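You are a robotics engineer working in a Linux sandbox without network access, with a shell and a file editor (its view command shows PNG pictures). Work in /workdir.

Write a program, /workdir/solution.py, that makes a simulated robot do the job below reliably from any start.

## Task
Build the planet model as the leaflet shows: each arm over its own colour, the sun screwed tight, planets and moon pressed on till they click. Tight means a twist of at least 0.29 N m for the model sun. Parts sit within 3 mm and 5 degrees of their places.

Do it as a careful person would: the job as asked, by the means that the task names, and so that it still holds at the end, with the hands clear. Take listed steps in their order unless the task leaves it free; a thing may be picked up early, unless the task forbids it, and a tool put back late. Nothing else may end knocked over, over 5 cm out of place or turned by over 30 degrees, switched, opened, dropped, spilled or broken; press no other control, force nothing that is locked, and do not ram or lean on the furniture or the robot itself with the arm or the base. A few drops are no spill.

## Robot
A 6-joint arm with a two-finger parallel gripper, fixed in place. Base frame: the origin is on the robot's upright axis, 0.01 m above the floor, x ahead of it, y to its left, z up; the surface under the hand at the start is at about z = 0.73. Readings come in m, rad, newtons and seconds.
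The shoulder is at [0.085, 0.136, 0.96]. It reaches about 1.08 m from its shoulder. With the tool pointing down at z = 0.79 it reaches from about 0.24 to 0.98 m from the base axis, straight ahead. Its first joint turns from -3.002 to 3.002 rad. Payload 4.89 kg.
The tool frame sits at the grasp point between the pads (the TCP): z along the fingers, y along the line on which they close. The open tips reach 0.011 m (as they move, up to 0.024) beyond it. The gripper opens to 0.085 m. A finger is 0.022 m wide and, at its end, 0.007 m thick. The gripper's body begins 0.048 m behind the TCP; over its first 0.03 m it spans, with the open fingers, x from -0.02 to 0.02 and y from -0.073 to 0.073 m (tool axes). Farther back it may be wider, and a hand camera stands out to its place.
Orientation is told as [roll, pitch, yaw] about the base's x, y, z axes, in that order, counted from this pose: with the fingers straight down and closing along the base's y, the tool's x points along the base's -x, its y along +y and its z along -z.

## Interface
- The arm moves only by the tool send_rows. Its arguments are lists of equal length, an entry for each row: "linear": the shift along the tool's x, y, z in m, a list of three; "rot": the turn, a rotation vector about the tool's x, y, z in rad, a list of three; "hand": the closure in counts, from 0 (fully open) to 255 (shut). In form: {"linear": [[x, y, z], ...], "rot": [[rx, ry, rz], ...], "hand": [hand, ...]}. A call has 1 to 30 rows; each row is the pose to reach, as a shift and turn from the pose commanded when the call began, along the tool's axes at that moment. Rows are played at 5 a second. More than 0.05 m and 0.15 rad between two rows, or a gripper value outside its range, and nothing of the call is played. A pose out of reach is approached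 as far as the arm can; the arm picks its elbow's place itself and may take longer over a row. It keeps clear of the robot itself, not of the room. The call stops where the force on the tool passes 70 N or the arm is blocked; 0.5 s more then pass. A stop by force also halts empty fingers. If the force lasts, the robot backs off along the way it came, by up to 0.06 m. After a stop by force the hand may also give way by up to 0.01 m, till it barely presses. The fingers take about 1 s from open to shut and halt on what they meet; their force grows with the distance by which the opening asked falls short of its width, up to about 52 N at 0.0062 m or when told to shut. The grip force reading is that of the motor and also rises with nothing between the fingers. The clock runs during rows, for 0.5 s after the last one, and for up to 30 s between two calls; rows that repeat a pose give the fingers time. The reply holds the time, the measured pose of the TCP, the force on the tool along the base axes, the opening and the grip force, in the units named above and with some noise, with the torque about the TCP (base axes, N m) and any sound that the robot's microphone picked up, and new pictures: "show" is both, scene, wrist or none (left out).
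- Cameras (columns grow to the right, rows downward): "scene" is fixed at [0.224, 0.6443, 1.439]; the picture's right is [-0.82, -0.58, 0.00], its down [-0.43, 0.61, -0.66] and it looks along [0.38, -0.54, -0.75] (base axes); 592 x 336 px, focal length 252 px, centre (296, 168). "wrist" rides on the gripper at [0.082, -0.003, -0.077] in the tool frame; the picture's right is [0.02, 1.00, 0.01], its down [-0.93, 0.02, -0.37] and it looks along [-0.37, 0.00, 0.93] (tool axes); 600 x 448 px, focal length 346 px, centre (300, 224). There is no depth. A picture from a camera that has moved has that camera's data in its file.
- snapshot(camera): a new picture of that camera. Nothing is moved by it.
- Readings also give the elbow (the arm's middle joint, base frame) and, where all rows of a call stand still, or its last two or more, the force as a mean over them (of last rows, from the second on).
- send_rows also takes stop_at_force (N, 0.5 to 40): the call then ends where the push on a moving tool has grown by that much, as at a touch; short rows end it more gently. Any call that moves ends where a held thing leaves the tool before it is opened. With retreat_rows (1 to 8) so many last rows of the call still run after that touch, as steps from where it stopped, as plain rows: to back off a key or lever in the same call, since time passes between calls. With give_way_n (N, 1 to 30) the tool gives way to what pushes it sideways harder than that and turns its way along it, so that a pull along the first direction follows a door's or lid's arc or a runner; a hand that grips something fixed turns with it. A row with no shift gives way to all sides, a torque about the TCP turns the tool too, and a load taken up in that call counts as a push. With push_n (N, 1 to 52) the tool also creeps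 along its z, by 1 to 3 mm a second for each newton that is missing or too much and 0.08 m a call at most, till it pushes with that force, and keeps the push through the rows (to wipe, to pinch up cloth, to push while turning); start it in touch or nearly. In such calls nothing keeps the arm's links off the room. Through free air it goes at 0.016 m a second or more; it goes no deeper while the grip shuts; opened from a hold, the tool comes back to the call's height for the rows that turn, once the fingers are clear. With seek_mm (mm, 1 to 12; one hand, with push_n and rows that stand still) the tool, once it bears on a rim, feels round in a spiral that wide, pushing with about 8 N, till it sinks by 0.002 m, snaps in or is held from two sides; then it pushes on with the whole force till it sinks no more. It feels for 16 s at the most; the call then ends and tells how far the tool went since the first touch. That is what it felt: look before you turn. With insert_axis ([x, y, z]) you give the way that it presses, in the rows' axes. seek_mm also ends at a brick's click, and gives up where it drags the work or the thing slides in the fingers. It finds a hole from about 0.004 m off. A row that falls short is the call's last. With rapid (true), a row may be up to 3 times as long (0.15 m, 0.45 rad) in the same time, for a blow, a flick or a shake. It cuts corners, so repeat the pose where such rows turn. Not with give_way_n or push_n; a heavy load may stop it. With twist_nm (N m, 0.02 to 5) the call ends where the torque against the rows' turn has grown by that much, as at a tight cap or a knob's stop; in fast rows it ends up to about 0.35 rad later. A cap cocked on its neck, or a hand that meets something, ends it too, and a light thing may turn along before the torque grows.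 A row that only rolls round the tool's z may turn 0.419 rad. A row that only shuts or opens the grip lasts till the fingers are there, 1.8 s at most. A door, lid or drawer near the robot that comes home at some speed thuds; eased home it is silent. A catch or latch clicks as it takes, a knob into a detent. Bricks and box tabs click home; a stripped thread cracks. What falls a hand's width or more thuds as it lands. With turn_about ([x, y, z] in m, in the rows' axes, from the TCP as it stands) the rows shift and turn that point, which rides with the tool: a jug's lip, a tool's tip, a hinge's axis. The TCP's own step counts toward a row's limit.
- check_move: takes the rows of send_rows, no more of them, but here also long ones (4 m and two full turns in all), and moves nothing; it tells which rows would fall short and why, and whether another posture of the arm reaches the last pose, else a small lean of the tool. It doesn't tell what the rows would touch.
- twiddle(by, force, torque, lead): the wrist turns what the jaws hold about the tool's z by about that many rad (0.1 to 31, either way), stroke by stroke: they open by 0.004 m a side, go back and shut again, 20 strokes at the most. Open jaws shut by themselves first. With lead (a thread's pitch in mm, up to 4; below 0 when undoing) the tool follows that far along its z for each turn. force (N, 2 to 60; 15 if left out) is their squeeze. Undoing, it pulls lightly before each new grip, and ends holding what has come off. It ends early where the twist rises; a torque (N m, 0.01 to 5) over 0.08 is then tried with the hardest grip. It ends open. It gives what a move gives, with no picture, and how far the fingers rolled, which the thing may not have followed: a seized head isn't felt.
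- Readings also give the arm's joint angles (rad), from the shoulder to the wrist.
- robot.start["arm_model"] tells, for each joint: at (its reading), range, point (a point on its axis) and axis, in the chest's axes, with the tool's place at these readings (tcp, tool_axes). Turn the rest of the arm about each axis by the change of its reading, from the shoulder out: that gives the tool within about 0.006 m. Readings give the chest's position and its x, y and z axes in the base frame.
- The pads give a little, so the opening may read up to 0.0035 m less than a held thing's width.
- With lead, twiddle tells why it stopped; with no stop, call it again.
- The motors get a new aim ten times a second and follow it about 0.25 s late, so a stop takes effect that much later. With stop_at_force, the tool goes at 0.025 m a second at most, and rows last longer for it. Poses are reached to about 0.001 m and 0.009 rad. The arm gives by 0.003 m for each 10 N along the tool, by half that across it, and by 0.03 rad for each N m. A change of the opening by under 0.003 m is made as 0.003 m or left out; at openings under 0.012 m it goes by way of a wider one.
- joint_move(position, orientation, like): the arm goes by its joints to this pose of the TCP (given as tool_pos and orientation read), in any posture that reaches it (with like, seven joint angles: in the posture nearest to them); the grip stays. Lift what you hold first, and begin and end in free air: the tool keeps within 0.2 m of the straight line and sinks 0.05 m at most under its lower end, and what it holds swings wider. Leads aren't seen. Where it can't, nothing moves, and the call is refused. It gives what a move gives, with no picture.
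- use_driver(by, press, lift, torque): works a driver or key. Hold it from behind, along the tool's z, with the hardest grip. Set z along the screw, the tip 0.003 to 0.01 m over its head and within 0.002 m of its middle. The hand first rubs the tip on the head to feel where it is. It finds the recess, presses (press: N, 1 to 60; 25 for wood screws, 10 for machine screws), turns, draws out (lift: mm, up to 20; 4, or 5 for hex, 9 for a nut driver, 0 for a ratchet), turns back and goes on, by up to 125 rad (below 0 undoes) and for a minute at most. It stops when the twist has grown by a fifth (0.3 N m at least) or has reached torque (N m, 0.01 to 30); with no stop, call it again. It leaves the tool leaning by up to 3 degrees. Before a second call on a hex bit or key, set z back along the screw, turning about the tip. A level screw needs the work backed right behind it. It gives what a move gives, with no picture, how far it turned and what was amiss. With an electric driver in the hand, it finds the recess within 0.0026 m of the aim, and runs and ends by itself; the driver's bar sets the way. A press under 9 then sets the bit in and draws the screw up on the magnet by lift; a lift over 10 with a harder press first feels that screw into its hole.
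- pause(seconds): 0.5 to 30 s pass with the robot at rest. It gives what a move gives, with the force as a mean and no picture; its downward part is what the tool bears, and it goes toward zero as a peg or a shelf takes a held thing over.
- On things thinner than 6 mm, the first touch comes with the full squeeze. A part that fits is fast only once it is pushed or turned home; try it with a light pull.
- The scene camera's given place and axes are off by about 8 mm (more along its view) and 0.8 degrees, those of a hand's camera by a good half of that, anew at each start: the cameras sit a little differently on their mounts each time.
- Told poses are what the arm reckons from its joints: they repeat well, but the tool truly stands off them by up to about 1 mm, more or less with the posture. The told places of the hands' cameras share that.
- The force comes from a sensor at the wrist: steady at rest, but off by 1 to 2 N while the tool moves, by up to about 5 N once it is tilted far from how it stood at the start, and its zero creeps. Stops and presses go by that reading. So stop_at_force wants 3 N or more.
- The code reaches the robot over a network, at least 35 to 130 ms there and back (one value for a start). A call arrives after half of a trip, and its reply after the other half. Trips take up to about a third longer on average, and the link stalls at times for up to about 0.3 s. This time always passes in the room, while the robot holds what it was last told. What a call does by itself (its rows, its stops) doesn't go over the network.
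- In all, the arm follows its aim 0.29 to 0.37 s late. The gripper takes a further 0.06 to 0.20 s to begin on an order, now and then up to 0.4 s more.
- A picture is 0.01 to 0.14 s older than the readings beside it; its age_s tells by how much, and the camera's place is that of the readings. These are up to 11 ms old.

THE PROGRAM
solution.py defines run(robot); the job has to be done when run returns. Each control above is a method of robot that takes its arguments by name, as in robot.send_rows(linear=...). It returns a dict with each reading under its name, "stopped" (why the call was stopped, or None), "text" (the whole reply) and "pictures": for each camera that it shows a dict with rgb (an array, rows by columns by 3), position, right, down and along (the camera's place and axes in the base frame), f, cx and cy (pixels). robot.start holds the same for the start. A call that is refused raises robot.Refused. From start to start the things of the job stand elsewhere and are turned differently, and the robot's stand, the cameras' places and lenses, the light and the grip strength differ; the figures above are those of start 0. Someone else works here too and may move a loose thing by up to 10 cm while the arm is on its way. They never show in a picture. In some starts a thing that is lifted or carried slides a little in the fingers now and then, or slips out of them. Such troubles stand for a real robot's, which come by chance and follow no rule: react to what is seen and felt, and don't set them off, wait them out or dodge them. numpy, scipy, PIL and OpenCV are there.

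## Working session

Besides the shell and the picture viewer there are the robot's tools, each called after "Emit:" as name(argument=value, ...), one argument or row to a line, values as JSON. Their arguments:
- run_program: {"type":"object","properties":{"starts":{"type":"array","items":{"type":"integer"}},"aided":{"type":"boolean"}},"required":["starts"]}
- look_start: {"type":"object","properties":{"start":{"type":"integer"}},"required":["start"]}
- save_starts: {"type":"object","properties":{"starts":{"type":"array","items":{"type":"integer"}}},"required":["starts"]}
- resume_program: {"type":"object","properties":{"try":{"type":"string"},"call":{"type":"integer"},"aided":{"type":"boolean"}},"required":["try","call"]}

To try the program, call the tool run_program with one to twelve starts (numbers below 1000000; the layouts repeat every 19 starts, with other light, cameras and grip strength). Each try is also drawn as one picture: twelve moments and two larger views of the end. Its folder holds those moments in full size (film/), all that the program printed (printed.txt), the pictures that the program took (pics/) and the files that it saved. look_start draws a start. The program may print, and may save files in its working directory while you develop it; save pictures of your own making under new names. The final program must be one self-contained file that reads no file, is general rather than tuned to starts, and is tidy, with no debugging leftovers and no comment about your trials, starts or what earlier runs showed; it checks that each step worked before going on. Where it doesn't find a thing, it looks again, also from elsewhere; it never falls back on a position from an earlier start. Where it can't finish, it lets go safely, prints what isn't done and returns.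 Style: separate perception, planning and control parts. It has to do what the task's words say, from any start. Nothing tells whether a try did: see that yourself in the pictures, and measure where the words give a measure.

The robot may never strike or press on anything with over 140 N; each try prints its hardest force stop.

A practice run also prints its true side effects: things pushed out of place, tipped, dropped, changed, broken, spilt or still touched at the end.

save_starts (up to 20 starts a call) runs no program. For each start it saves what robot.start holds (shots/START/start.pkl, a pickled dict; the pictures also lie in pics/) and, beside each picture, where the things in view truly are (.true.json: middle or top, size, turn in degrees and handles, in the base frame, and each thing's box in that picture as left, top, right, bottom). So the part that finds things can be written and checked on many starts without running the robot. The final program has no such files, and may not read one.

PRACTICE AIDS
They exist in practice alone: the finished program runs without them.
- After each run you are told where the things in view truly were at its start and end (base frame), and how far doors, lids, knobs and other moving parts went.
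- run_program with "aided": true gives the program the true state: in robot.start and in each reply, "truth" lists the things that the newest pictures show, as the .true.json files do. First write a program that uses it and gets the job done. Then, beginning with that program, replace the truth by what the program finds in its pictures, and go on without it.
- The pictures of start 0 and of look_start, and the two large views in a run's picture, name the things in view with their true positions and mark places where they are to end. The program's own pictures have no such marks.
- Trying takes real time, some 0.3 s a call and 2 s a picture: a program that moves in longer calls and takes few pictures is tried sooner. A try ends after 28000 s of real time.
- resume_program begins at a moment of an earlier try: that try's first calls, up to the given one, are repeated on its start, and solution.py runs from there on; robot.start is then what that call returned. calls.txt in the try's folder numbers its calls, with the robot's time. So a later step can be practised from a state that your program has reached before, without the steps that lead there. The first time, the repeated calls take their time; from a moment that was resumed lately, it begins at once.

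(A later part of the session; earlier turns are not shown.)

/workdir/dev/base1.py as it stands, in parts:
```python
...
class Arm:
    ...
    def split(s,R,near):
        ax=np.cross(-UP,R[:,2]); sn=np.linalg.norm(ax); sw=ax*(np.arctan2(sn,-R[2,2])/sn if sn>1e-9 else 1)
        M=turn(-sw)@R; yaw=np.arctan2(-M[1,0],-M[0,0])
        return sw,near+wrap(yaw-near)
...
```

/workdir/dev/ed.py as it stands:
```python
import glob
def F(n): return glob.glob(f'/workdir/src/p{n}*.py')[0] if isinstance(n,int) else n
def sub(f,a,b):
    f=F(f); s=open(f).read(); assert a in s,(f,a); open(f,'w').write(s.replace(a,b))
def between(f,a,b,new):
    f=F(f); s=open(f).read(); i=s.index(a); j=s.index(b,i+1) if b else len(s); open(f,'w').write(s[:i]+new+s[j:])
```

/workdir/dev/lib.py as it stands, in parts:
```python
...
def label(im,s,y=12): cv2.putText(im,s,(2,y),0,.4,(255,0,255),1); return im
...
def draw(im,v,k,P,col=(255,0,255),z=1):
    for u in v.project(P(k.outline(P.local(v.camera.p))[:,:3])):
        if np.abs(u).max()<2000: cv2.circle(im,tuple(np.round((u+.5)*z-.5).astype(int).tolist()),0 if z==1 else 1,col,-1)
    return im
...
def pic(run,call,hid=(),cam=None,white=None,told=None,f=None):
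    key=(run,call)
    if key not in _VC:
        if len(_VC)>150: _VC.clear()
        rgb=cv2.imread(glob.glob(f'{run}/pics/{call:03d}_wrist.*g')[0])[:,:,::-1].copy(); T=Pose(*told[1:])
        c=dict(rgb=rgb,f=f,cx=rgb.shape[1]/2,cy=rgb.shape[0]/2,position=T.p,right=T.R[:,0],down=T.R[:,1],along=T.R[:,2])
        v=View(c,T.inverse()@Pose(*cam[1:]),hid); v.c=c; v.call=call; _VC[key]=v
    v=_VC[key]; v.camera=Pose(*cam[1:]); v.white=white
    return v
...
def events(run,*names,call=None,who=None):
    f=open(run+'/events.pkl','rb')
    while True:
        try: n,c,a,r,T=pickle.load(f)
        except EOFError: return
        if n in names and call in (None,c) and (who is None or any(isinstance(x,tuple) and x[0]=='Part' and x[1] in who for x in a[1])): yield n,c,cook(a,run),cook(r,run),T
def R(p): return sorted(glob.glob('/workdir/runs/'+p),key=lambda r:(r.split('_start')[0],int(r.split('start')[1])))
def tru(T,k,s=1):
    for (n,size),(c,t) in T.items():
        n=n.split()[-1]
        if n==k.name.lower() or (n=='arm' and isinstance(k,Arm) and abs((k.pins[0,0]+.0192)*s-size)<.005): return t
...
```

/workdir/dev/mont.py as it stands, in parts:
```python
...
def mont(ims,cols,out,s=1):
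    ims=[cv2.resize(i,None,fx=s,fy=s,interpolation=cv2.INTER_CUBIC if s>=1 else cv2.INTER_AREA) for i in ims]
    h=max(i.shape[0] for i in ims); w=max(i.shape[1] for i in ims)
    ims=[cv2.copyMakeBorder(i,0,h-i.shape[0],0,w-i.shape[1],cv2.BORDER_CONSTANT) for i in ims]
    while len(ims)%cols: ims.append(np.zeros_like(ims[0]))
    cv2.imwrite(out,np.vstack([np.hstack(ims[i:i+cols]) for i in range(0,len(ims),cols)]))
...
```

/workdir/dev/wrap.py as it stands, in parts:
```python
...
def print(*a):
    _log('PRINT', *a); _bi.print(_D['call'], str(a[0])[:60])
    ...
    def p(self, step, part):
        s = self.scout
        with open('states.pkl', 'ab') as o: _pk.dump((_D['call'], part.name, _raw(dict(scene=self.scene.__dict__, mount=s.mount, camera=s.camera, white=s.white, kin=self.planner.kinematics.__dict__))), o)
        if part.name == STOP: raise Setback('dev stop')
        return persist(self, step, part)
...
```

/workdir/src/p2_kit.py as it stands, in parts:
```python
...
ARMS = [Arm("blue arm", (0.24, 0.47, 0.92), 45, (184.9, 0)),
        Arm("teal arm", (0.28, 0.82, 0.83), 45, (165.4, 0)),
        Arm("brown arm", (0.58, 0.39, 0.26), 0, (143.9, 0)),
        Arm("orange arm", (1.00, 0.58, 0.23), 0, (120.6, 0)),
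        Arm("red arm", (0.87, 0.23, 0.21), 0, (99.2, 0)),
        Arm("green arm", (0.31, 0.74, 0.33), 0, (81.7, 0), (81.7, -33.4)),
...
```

View /workdir/runs/021_start9/film.png

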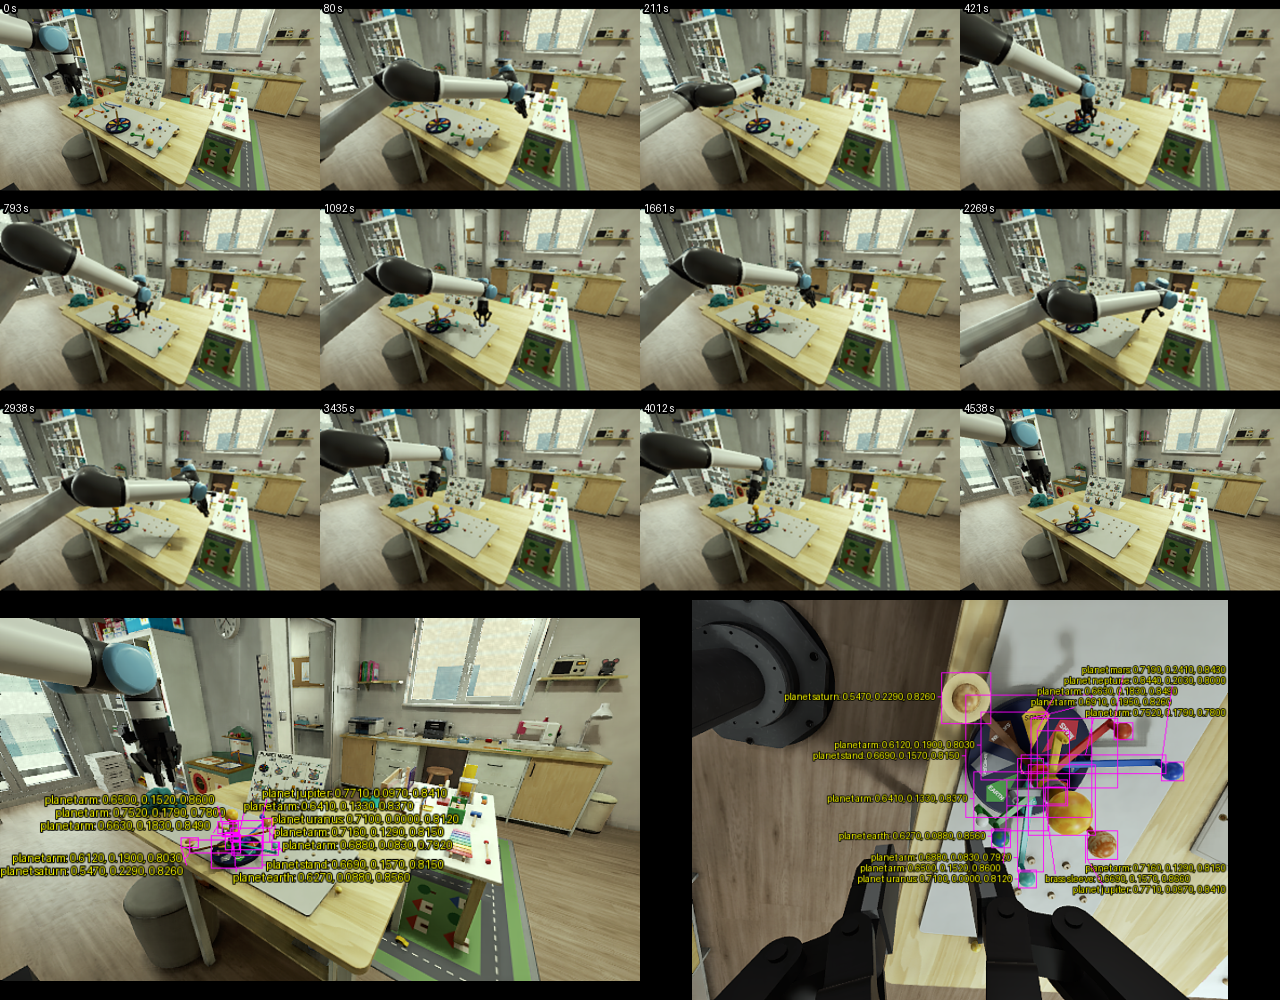

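```bash
cd /workdir && grep -v "route" runs/021_start0/log.txt | awk '$1>=38' | cut -c1-260 | head -130; ls runs/021_start0/pics | grep png | tr '\n' ' '; grep "show" runs/021_start0/log.txt | grep "  \. " | awk '{print $1}' | tr '\n' ' '; sed -n 1,30p runs/021_start0/calls.txt | tr '\n' ';'
```

```text
  38  100.4     . 2 209 {'show': 'wrist'} [0.72, 0.4595, 0.8548] [-0.004, -0.424, 0.758] F [-0.3, 0.2, 2.8] T -0.04 w 0.0148  
  39  105.7     . 22 209  [0.7325, 0.5197, 0.8543] [0.173, -0.403, -1.593] F [-0.4, -1.7, -0.1] T 0.03 w 0.0148  
  40  106.8     . 2 209 {'show': 'wrist'} [0.7325, 0.5199, 0.8548] [0.173, -0.403, -1.593] F [-0.3, -1.7, 0.2] T 0.01 w 0.0148  
  40  106.8 locate (() (v38 v40) <711.5 254.1 738.6 y-90.1 t0.0> [884] [0.7498 0.4843 0.7503] 0.15) -> {}  
  40  106.8 refresh ( (v38 v40) [0.7498 0.4843 0.7503]) -> None  
  40  106.8 identify ( blue arm (v38 v40)) -> None  0.54
  40  106.8 inspect ( blue arm) -> <749.8 484.3 738.6 y88.2 t0.9>  TRUE@40 [0.754, 0.571, 0.753] y88.0 t0 z[0.739, 0.767]
  40  106.8 grasp ( blue arm T1 -1.581) -> (<0.0 0.0 24.2 y170.0 t180.0> 0.04083)  
  40  106.8 > pick ( blue arm (<0.0 0.0 24.2 y170.0 t180.0> 0.04083))
  41  108.8     . 2 133  [0.7326, 0.5201, 0.8548] [0.173, -0.403, -1.593] F [-0.5, -1.7, 0.3] T 0.03 w 0.041  
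  42  114.5     . 25 133  [0.7496, 0.484, 0.8053] [-0.014, -0.016, 1.368] F [0.0, -0.3, 0.7] T 0.01 w 0.041  
  43  115.6     . 2 133 {'show': 'wrist'} [0.7497, 0.4839, 0.8053] [-0.014, -0.014, 1.368] F [-0.2, -0.6, 0.6] T 0.0 w 0.041  
  43  115.6 confirm (blue arm <749.8 484.3 738.6 y88.2 t0.9> v43) -> <750.1 483.3 738.6 y88.1 t0.9>  TRUE@43 [0.754, 0.571, 0.753] y88.0 t0 z[0.739, 0.767]
  44  118.2     . 9 133 {'stop_at_force': 5} [0.7502, 0.4835, 0.7632] [-0.014, -0.014, 1.368] F [-0.2, -0.6, 0.6] T 0.0 w 0.041  
  45  119.9     . 2 255  [0.7502, 0.4835, 0.7633] [-0.014, -0.014, 1.36] F [-0.3, -0.5, 0.6] T 0.0 w 0.0289  
  46  121.4     . 4 255  [0.7498, 0.4832, 0.8055] [-0.014, -0.014, 1.36] F [0.0, -0.8, -0.3] T -0.03 w 0.0289  
  47  122.8     . 3 255  [0.7504, 0.4834, 0.8994] [-0.014, -0.014, 1.36] F [0.1, -0.7, 0.2] T 0.0 w 0.0289  
  48  125.9     . 12 255  [0.6842, 0.2651, 0.9358] [-0.009, 0.001, -0.269] F [-0.1, -0.3, -0.3] T -0.01 w 0.0289  
  49  127.0     . 2 255 {'show': 'wrist'} [0.6842, 0.2651, 0.9357] [-0.009, 0.001, -0.267] F [-0.2, -0.3, -0.3] T -0.01 w 0.0289  
  49  127.0 measure_held (blue arm <0.5 0.1 24.7 y169.9 t179.7> <684.2 265.1 935.7 y164.7 t179.5> v49) -> <-0.7 0.3 26.5 y168.3 t175.0>  TRUE@49 [0.772, 0.26, 0.918] y-3.0 t5 z[0.895, 0.941]
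  49  127.0 track_stand (<683.1 265.2 738.6 y39.7 t0.0> v49) -> <683.3 265.1 738.6 y39.7 t0.0>  TRUE@49 [0.684, 0.265, 0.814] y-140.0 t0 z[0.739, 0.889]
  50  128.1     . 2 255  [0.6807, 0.2657, 0.9192] [-0.004, -0.085, -0.292] F [-0.1, -0.8, 0.9] T -0.01 w 0.0289  
  51  131.7     . 14 255 {'stop_at_force': 20, 'give_way_n': 2} [0.6816, 0.2653, 0.8493] [-0.005, -0.091, -0.293] F [-0.1, -0.8, 1.3] T 0.01 w 0.0289  
  51  131.7 lower ( <683.3 265.1 824.6 y-5.3 t0.0> 0.068 20 0.005) -> -0.001657  end<684.7 264.6 822.9 y-5.2 t0.2>
  52  133.2     . 2 133  [0.6816, 0.2653, 0.8493] [-0.005, -0.091, -0.293] F [-0.1, -0.9, 1.4] T 0.01 w 0.0406  
  53  135.5     . 8 133  [0.6807, 0.2661, 0.9355] [-0.007, -0.096, -0.291] F [-0.4, -0.9, 0.3] T 0.0 w 0.0406  
  54  137.6     . 7 133  [0.7913, 0.1852, 0.8948] [0.513, 0.279, -0.019] F [-1.2, 0.0, -0.4] T -0.09 w 0.0406  
  55  138.7     . 2 133 {'show': 'wrist'} [0.7913, 0.1855, 0.895] [0.513, 0.277, -0.019] F [-1.0, 0.1, -0.2] T -0.06 w 0.0406  
  55  138.7 track_stand (<683.3 265.1 738.6 y39.7 t0.0> v55) -> <683.4 265.0 738.6 y39.8 t0.0>  TRUE@55 [0.684, 0.265, 0.814] y-140.0 t0 z[0.739, 0.889]
  55  138.7 shows_mounted (blue arm <683.4 265.0 764.1 y-5.2 t0.0> 0.06052 v55) -> True  TRUE@55 [0.771, 0.257, 0.833] y-5.0 t3 z[0.813, 0.853]
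  55  138.7 grasp ( green arm T1 0 [660]) -> (<5.5 -0.0 26.2 y-30.0 t180.0> 0.04083)  
  55  138.7 > install ( teal arm)
  56  142.4     . 10 133  [0.8205, 0.6215, 0.8546] [-0.005, -0.423, -0.012] F [0.4, -0.6, 2.7] T 0.02 w 0.0406  
  57  143.5     . 2 133 {'show': 'wrist'} [0.8207, 0.6213, 0.8547] [-0.003, -0.423, -0.012] F [0.2, -0.7, 2.7] T 0.02 w 0.0406  
  58  149.7     . 27 133  [0.8514, 0.5536, 0.8405] [-0.613, -0.149, 2.96] F [-1.2, 0.7, 1.2] T -0.1 w 0.0406  
  59  150.8     . 2 133 {'show': 'wrist'} [0.8515, 0.5537, 0.8408] [-0.613, -0.149, 2.958] F [-1.4, 0.7, 1.4] T -0.11 w 0.0406  
  59  150.8 locate (() (v57 v59) <711.5 254.1 738.6 y-90.1 t0.0> [804] [0.8577 0.6192 0.7503] 0.15) -> {}  
  59  150.8 refresh ( (v57 v59) [0.8577 0.6192 0.7503]) -> None  
  59  150.8 identify ( teal arm (v57 v59)) -> None  0.54
  59  150.8 inspect ( teal arm) -> <857.7 619.2 737.6 y-83.4 t0.8>  TRUE@59 [0.868, 0.542, 0.753] y-83.0 t0 z[0.739, 0.767]
  59  150.8 grasp ( teal arm T1 2.847) -> (<11.3 0.0 26.7 y-44.1 t150.0> 0.04083)  
  59  150.8 > pick ( teal arm (<11.3 0.0 26.7 y-44.1 t150.0> 0.04083))
  60  152.2     . 2 133  [0.8515, 0.5537, 0.8408] [-0.613, -0.149, 2.958] F [-1.5, 0.9, 1.6] T -0.12 w 0.0406  
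  61  156.3     . 17 133  [0.8568, 0.6161, 0.8082] [0.003, -0.516, 0.983] F [0.0, -0.6, 3.0] T 0.01 w 0.0406  
  62  157.4     . 2 133 {'show': 'wrist'} [0.8568, 0.616, 0.8083] [0.004, -0.516, 0.984] F [-0.1, -0.5, 2.7] T 0.01 w 0.0406  
  62  157.4 confirm (teal arm <857.7 619.2 737.6 y-83.4 t0.8> v62) -> <858.1 618.9 737.6 y-83.1 t0.8>  TRUE@62 [0.868, 0.542, 0.753] y-83.0 t0 z[0.739, 0.767]
  63  160.0     . 9 133 {'stop_at_force': 5} [0.8568, 0.6159, 0.7663] [0.004, -0.517, 0.993] F [-0.3, 0.1, 3.0] T -0.02 w 0.0406  
  64  161.7     . 2 255  [0.8568, 0.6158, 0.7665] [0.004, -0.517, 0.993] F [-0.2, 0.2, 3.2] T -0.03 w 0.0293  
  65  163.2     . 4 255  [0.8574, 0.6149, 0.8085] [0.004, -0.517, 0.993] F [-0.3, 0.3, 1.9] T -0.03 w 0.0293  
  66  164.4     . 2 255  [0.8577, 0.615, 0.8589] [-0.005, -0.515, 0.998] F [-0.1, 0.1, 1.8] T -0.03 w 0.0293  
  67  166.9     . 9 255  [0.6796, 0.2629, 0.94] [-0.009, -0.53, 0.789] F [0.4, 1.2, 2.7] T -0.07 w 0.0289  
  68  168.0     . 2 255 {'show': 'wrist'} [0.6801, 0.263, 0.9399] [-0.007, -0.528, 0.789] F [0.3, 1.2, 2.6] T -0.07 w 0.0289  
  68  168.0 measure_held (teal arm <11.4 0.0 26.8 y-44.0 t149.7> <680.1 263.0 939.9 y-134.8 t149.7> v68) -> <9.9 0.0 28.0 y-42.5 t152.8>  TRUE@68 [0.67, 0.188, 0.923] y-99.0 t3 z[0.904, 0.941]
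  68  168.0 track_stand (<683.4 265.0 738.6 y39.8 t0.0> v68) -> <683.1 265.3 738.6 y39.7 t0.0>  TRUE@68 [0.684, 0.265, 0.814] y-140.0 t0 z[0.739, 0.889]
  69  169.1     . 2 255  [0.6814, 0.2618, 0.9222] [0.003, -0.476, 0.792] F [0.6, -0.2, 3.0] T 0.04 w 0.0289  
  70  171.9     . 15 255 {'stop_at_force': 20, 'give_way_n': 2} [0.6813, 0.2628, 0.8877] [0.0, -0.489, 0.798] F [0.1, 0.5, 2.8] T -0.04 w 0.0289 stopped in row 11: the force on the tool changed by as much as was ask ["stopped in row 11: the force on the tool c
  70  171.9 lower ( <683.1 265.3 824.6 y-95.3 t0.0> 0.068 20 0.005) -> 0.03369  end<684.4 266.0 858.3 y-95.2 t0.9>
  71  173.6     . 5 255  [0.6814, 0.2631, 0.9408] [0.0, -0.489, 0.798] F [0.0, 0.1, 2.0] T -0.02 w 0.0289  
  71  173.6 PRINT teal arm: it doesn't go down the post
  71  173.6 > set_down ( T13)
  72  178.3     . 17 255  [0.7209, 0.1248, 0.8994] [0.003, -0.473, -0.773] F [-0.2, -0.7, 1.4] T 0.02 w 0.0289  
  73  179.4     . 2 255  [0.7201, 0.125, 0.8097] [0.005, -0.475, -0.773] F [0.0, -1.4, 0.9] T 0.05 w 0.0289  
  74  180.5     . 2 255 {'show': 'wrist'} [0.7201, 0.125, 0.8098] [0.005, -0.473, -0.773] F [-0.1, -1.2, 1.3] T 0.05 w 0.0289  
  74  180.5 measure_held (teal arm <9.9 0.0 28.0 y-42.5 t152.8> <720.1 125.0 809.8 y135.7 t152.9> v74) -> <5.5 -0.2 21.1 y-39.0 t153.0>  TRUE@74 [0.645, 0.135, 0.804] y172.0 t1 z[0.789, 0.819]
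  75  182.1     . 4 255  [0.7202, 0.1248, 0.7657] [0.003, -0.473, -0.715] F [0.2, -0.5, 2.1] T -0.01 w 0.0289  
  76  183.5     . 6 255 {'stop_at_force': 3} [0.72, 0.1248, 0.764] [0.003, -0.471, -0.715] F [-0.3, -0.5, 2.3] T 0.04 w 0.0289 stopped in row 5: the force on the tool changed by as much as was aske ["stopped in row 5: the force on the tool changed by as much a
  76  183.5 lower ( <723.2 121.9 738.6 y174.8 t0.0> 0.006 3 0.0015) -> 0.004053  end<723.5 121.6 742.7 y174.9 t0.1>
  77  185.0     . 2 133  [0.72, 0.1248, 0.764] [0.003, -0.471, -0.715] F [-0.2, -0.7, 2.0] T 0.02 w 0.0413  
  78  186.5     . 4 133  [0.7196, 0.1245, 0.8061] [0.003, -0.471, -0.715] F [-0.3, -1.0, 0.8] T 0.03 w 0.0413  
  79  188.8     . 7 133  [0.7228, 0.2379, 1.019] [-0.005, 0.375, -0.662] F [-1.2, -0.6, -1.2] T -0.04 w 0.0413  
  80  189.9     . 2 133 {'show': 'wrist'} [0.7229, 0.2378, 1.0187] [-0.005, 0.375, -0.662] F [-1.3, -0.4, -1.3] T -0.04 w 0.0413  
  80  189.9 track_stand (<683.1 265.3 738.6 y39.7 t0.0> v80) -> <683.3 265.0 738.6 y39.7 t0.0>  TRUE@80 [0.684, 0.265, 0.814] y-140.0 t0 z[0.739, 0.889]
  80  189.9 > install ( teal arm)
  81  191.9     . 6 133  [0.6944, 0.1462, 0.8556] [-0.002, -0.42, -0.63] F [-0.2, -1.0, 1.7] T 0.04 w 0.0413  
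  82  193.0     . 2 133 {'show': 'wrist'} [0.6939, 0.1462, 0.8554] [-0.003, -0.422, -0.63] F [-0.4, -0.6, 2.1] T 0.03 w 0.0413  
  83  196.9     . 16 133  [0.7632, 0.0623, 0.8357] [0.712, -0.009, 0.494] F [-1.6, -0.2, -0.6] T -0.12 w 0.0413  
  84  198.0     . 2 133 {'show': 'wrist'} [0.7632, 0.0624, 0.8359] [0.712, -0.009, 0.494] F [-1.4, 0.1, -0.5] T -0.09 w 0.0413  
  84  198.0 locate (() (v82 v84) <711.5 254.1 738.6 y-90.1 t0.0> [804] [0.7235 0.1216 0.7503] 0.15) -> {}  
  84  198.0 refresh ( (v82 v84) [0.7235 0.1216 0.7503]) -> None  
  84  198.0 identify ( teal arm (v82 v84)) -> None  0.42
  84  198.0 inspect ( teal arm) -> <723.5 121.6 742.7 y174.9 t0.1>  TRUE@84 [0.645, 0.13, 0.753] y175.0 t0 z[0.739, 0.767]
  84  198.0 grasp ( teal arm T1 0.636) -> (<0.0 -0.0 24.2 y10.0 t180.0> 0.04083)  
  84  198.0 > pick ( teal arm (<0.0 -0.0 24.2 y10.0 t180.0> 0.04083))
  85  199.5     . 2 133  [0.7632, 0.0624, 0.8359] [0.712, -0.009, 0.494] F [-1.6, 0.1, -0.5] T -0.1 w 0.0413  
  86  202.0     . 9 133  [0.7236, 0.122, 0.8095] [0.002, -0.002, 0.085] F [-0.3, -0.5, 0.5] T 0.0 w 0.0413  
  87  203.1     . 2 133 {'show': 'wrist'} [0.7235, 0.1219, 0.8093] [0.002, -0.002, 0.085] F [-0.2, -0.6, 0.6] T 0.01 w 0.0413  
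  87  203.1 confirm (teal arm <723.5 121.6 742.7 y174.9 t0.1> v87) -> None  TRUE@87 [0.645, 0.13, 0.753] y175.0 t0 z[0.739, 0.767]
  87  203.1 PRINT teal arm: it has been moved
  87  203.1 > install ( teal arm)
  88  204.7     . 4 133  [0.6857, 0.1204, 0.8559] [-0.005, -0.424, 0.088] F [0.2, -0.1, 2.4] T -0.02 w 0.0413  
  89  205.8     . 2 133 {'show': 'wrist'} [0.6857, 0.1206, 0.8555] [-0.005, -0.422, 0.087] F [0.2, -0.3, 2.3] T -0.01 w 0.0413  
  90  209.7     . 16 133  [0.7912, 0.1, 0.8358] [0.715, -0.007, 1.152] F [-2.2, -0.7, -2.9] T -0.12 w 0.0413  
  91  210.8     . 2 133 {'show': 'wrist'} [0.7912, 0.0999, 0.8355] [0.718, -0.007, 1.15] F [-2.1, -0.9, -2.5] T -0.13 w 0.0413  
  91  210.8 locate (() (v89 v91) <711.5 254.1 738.6 y-90.1 t0.0> [804] [0.7235 0.1216 0.7503] 0.15) -> {}  
  91  210.8 refresh ( (v89 v91) [0.7235 0.1216 0.7503]) -> None  
  91  210.8 identify ( teal arm (v89 v91)) -> None  0.54
  91  210.8 inspect ( teal arm) -> <723.5 121.6 742.7 y174.9 t0.1>  TRUE@91 [0.645, 0.13, 0.753] y175.0 t0 z[0.739, 0.767]
  91  210.8 grasp ( teal arm T1 1.227) -> (<0.0 -0.0 24.2 y10.0 t180.0> 0.04083)  
  91  210.8 > pick ( teal arm (<0.0 -0.0 24.2 y10.0 t180.0> 0.04083))
  92  212.2     . 2 133  [0.7913, 0.0999, 0.8356] [0.718, -0.007, 1.15] F [-2.2, -1.1, -2.6] T -0.15 w 0.0413  
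  93  215.5     . 13 133  [0.7233, 0.1214, 0.8089] [-0.002, 0.002, 0.08] F [0.1, -0.5, 0.6] T 0.01 w 0.0413  
  94  216.6     . 2 133 {'show': 'wrist'} [0.7233, 0.1214, 0.8087] [-0.002, 0.004, 0.082] F [0.1, -0.5, 0.4] T 0.01 w 0.0413  
  94  216.6 confirm (teal arm <723.5 121.6 742.7 y174.9 t0.1> v94) -> None  TRUE@94 [0.645, 0.13, 0.753] y175.0 t0 z[0.739, 0.767]
  94  216.6 PRINT teal arm: it has been moved
  94  216.6 > install ( teal arm)
  95  218.2     . 4 133  [0.6853, 0.1203, 0.8558] [-0.005, -0.422, 0.084] F [0.0, -0.1, 2.4] T 0.0 w 0.0413  
  96  219.3     . 2 133 {'show': 'wrist'} [0.6853, 0.1204, 0.8554] [-0.005, -0.421, 0.084] F [0.2, 0.1, 2.3] T -0.02 w 0.0413  
  97  223.3     . 16 133  [0.7915, 0.0996, 0.8357] [0.712, -0.009, 1.148] F [-2.5, -0.7, -3.2] T -0.14 w 0.0413  
  98  224.4     . 2 133 {'show': 'wrist'} [0.7915, 0.0995, 0.8353] [0.716, -0.007, 1.147] F [-2.3, -0.6, -3.0] T -0.12 w 0.0413  
  98  224.4 locate (() (v96 v98) <711.5 254.1 738.6 y-90.1 t0.0> [804] [0.7235 0.1216 0.7503] 0.15) -> {}  
  98  224.4 refresh ( (v96 v98) [0.7235 0.1216 0.7503]) -> None  
  98  224.4 identify ( teal arm (v96 v98)) -> None  0.51
  98  224.4 inspect ( teal arm) -> <723.5 121.6 742.7 y174.9 t0.1>  TRUE@98 [0.645, 0.13, 0.753] y175.0 t0 z[0.739, 0.767]
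  98  224.4 grasp ( teal arm T1 1.225) -> (<0.0 -0.0 24.2 y10.0 t180.0> 0.04083)  
  98  224.4 > pick ( teal arm (<0.0 -0.0 24.2 y10.0 t180.0> 0.04083))
  99  225.7     . 2 133  [0.7915, 0.0995, 0.8354] [0.716, -0.007, 1.147] F [-2.3, -0.4, -2.9] T -0.1 w 0.0413  
 100  229.1     . 13 133  [0.7235, 0.1215, 0.8099] [0.004, 0.0, 0.083] F [-0.8, -1.1, 0.4] T 0.0 w 0.0413  
 101  230.2     . 2 133 {'show': 'wrist'} [0.7235, 0.1215, 0.8095] [0.002, 0.002, 0.083] F [-0.5, -0.7, 0.5] T 0.01 w 0.0413  
 101  230.2 confirm (teal arm <723.5 121.6 742.7 y174.9 t0.1> v101) -> None  TRUE@101 [0.645, 0.13, 0.753] y175.0 t0 z[0.739, 0.767]
 101  230.2 PRINT teal arm: it has been moved
 101  230.2 > install ( teal arm)
 102  231.8     . 4 133  [0.6852, 0.1211, 0.8549] [-0.002, -0.423, 0.084] F [-0.5, 0.1, 2.5] T -0.01 w 0.0413  
 103  232.9     . 2 133 {'show': 'wrist'} [0.6852, 0.1213, 0.8549] [-0.001, -0.423, 0.082] F [0.0, -0.2, 2.4] T 0.0 w 0.0413  
 104  236.9     . 16 133  [0.7917, 0.0994, 0.8365] [0.712, -0.009, 1.148] F [-1.9, -0.7, -2.9] T -0.11 w 0.0413  
 105  238.0     . 2 133 {'show': 'wrist'} [0.7913, 0.0995, 0.8362] [0.714, -0.01, 1.148] F [-2.0, -0.7, -2.6] T -0.11 w 0.0413  
 105  238.0 locate (() (v103 v105) <711.5 254.1 738.6 y-90.1 t0.0> [804] [0.7235 0.1216 0.7503] 0.15) -> {}  
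 105  238.0 refresh ( (v103 v105) [0.7235 0.1216 0.7503]) -> None  
 105  238.0 identify ( teal arm (v103 v105)) -> None  0.55
 105  238.0 inspect ( teal arm) -> <723.5 121.6 742.7 y174.9 t0.1>  TRUE@105 [0.645, 0.13, 0.753] y175.0 t0 z[0.739, 0.767]
 105  238.0 grasp ( teal arm T1 1.227) -> (<0.0 -0.0 24.2 y10.0 t180.0> 0.04083)  
000_scene.png 000_wrist.png 003_wrist.png 006_wrist.png 009_wrist.png 011_wrist.png 015_wrist.png 017_wrist.png 020_wrist.png 023_wrist.png 025_wrist.png 028_wrist.png 031_wrist.png 033_wrist.png 036_wrist.png 038_wrist.png 041_wrist.png 043_wrist.png 046_wrist.png 050_wrist.png 053_wrist.png 057_wrist.png 064_wrist.png 072_wrist.png 074_wrist.png 077_wrist.png 081_wrist.png 088_wrist.png 095_wrist.png 102_wrist.png 105_wrist.png 107_wrist.png 111_wrist.png 113_wrist.png 115_wrist.png 119_wrist.png 121_wrist.png 123_wrist.png 127_wrist.png 129_wrist.png 131_wrist.png 135_wrist.png 137_wrist.png 139_wrist.png 143_wrist.png 3 5 7 9 11 13 15 17 19 21 23 25 27 29 31 33 35 38 40 43 49 55 57 59 62 68 74 80 82 84 87 89 91 94 96 98 101 103 105 108 110 112 115 1 1.9 s send_rows;2 4.2 s send_rows;3 5.3 s send_rows;4 7.2 s send_rows;5 8.3 s send_rows;6 12.0 s send_rows;7 13.2 s send_rows;8 16.5 s send_rows;9 17.6 s send_rows;10 23.0 s send_rows;11 24.1 s send_rows;12 27.8 s send_rows;13 28.9 s send_rows;14 32.3 s send_rows;15 33.4 s send_rows;16 36.4 s send_rows;17 37.5 s send_rows;18 39.3 s send_rows;19 40.4 s send_rows;20 42.9 s send_rows;21 44.0 s send_rows;22 49.2 s send_rows;23 50.3 s send_rows;24 52.2 s send_rows;25 53.3 s send_rows;26 54.9 s send_rows;27 56.0 s send_rows;28 58.9 s send_rows;29 60.9 s send_rows;30 62.4 s send_rows;
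```

```bash
cd /workdir && python - <<'E'
import sys; sys.path.insert(0,'dev')
from ed import *
sub('dev/lib.py',"rgb=cv2.imread(glob.glob(f'{run}/pics/{call:03d}_wrist.*g')[0])","rgb=cv2.imread(picfile(run,call))")
sub('dev/lib.py',"_VC={}","""_VC={}; _PF={}
def picfile(run,call):
    if run not in _PF:
        calls=[int(l.split()[0]) for l in open(run+'/log.txt') if "'show'" in l]
        files=sorted(glob.glob(run+'/pics/*_wrist.png'),key=lambda f:int(os.path.basename(f).split('_')[0]))
        _PF[run]=dict(zip(calls,files[max(len(files)-len(calls),1):]))
    return _PF[run][call]""")
E
cat > dev/t_held.py <<'E'
from lib import *
ims=[]
for run in R(sys.argv[1]):
    for n,c,a,r,T in events(run,'measure_held',who=[p.name for p in ARMS]):
        k,held,tool,v=a; t=tru(T,k,held.scale)
        im=v.c['rgb'][:,:,::-1].copy(); draw(im,v,k,tool@held,(0,255,0)); draw(im,v,k,tool@r)
        print(run[-10:],c,k.name,'est yaw %.1f -> %.1f tilt %.1f'%(np.degrees((tool@held).yaw),np.degrees((tool@r).yaw),np.degrees((tool@r).tilt)),'true',t['yaw'],t['tilt'])
        ims.append(label(im,f'{run[-8:]} {c}'))
mont(ims[:9],3,'/workdir/tmp/m.png')
E
cat dev/mont.py; cd dev; ls ../runs/021_start9/pics/*wrist.png | wc -l; grep -c "'show'" ../runs/021_start9/log.txt; python t_held.py '021*'
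```

```text
import sys,cv2,numpy as np,glob,pickle
def load(f):
    if f.endswith('.pkl'): return pickle.load(open(f,'rb'))['rgb'][:,:,::-1].copy()
    return cv2.imread(f)
def mont(ims,cols,out,s=1):
    ims=[cv2.resize(i,None,fx=s,fy=s,interpolation=cv2.INTER_CUBIC if s>=1 else cv2.INTER_AREA) for i in ims]
    h=max(i.shape[0] for i in ims); w=max(i.shape[1] for i in ims)
    ims=[cv2.copyMakeBorder(i,0,h-i.shape[0],0,w-i.shape[1],cv2.BORDER_CONSTANT) for i in ims]
    while len(ims)%cols: ims.append(np.zeros_like(ims[0]))
    cv2.imwrite(out,np.vstack([np.hstack(ims[i:i+cols]) for i in range(0,len(ims),cols)]))
if __name__=='__main__':
    mont([load(f) for f in sys.argv[4:]],int(sys.argv[2]),sys.argv[1],float(sys.argv[3]))
781
780
021_start0 49 blue arm est yaw -5.2 -> -3.7 tilt 5.1 true -3.0 5
021_start0 68 teal arm est yaw -95.1 -> -95.8 tilt 3.2 true -99.0 3
021_start0 74 teal arm est yaw 175.0 -> 171.6 tilt 0.1 true 172.0 1
021_start2 65 blue arm est yaw 52.2 -> 52.0 tilt 0.3 true 52.0 0
021_start2 86 teal arm est yaw -37.9 -> -39.1 tilt 6.4 true -39.0 6
021_start9 89 blue arm est yaw 17.5 -> 17.8 tilt 0.2 true 18.0 0
021_start9 108 teal arm est yaw -72.6 -> -72.4 tilt 0.2 true -73.0 1
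021_start9 131 brown arm est yaw 152.5 -> 152.2 tilt 0.8 true 152.0 1
021_start9 150 orange arm est yaw -27.5 -> -26.9 tilt 0.4 true -27.0 1
021_start9 170 red arm est yaw 62.6 -> 62.8 tilt 0.3 true 63.0 1
021_start9 191 green arm est yaw -117.4 -> -117.8 tilt 0.3 true -118.0 1
021_start9 209 yellow arm est yaw 107.1 -> 107.4 tilt 0.3 true 108.0 1
021_start9 229 grey arm est yaw -162.7 -> -163.2 tilt 0.2 true -163.0 0
```

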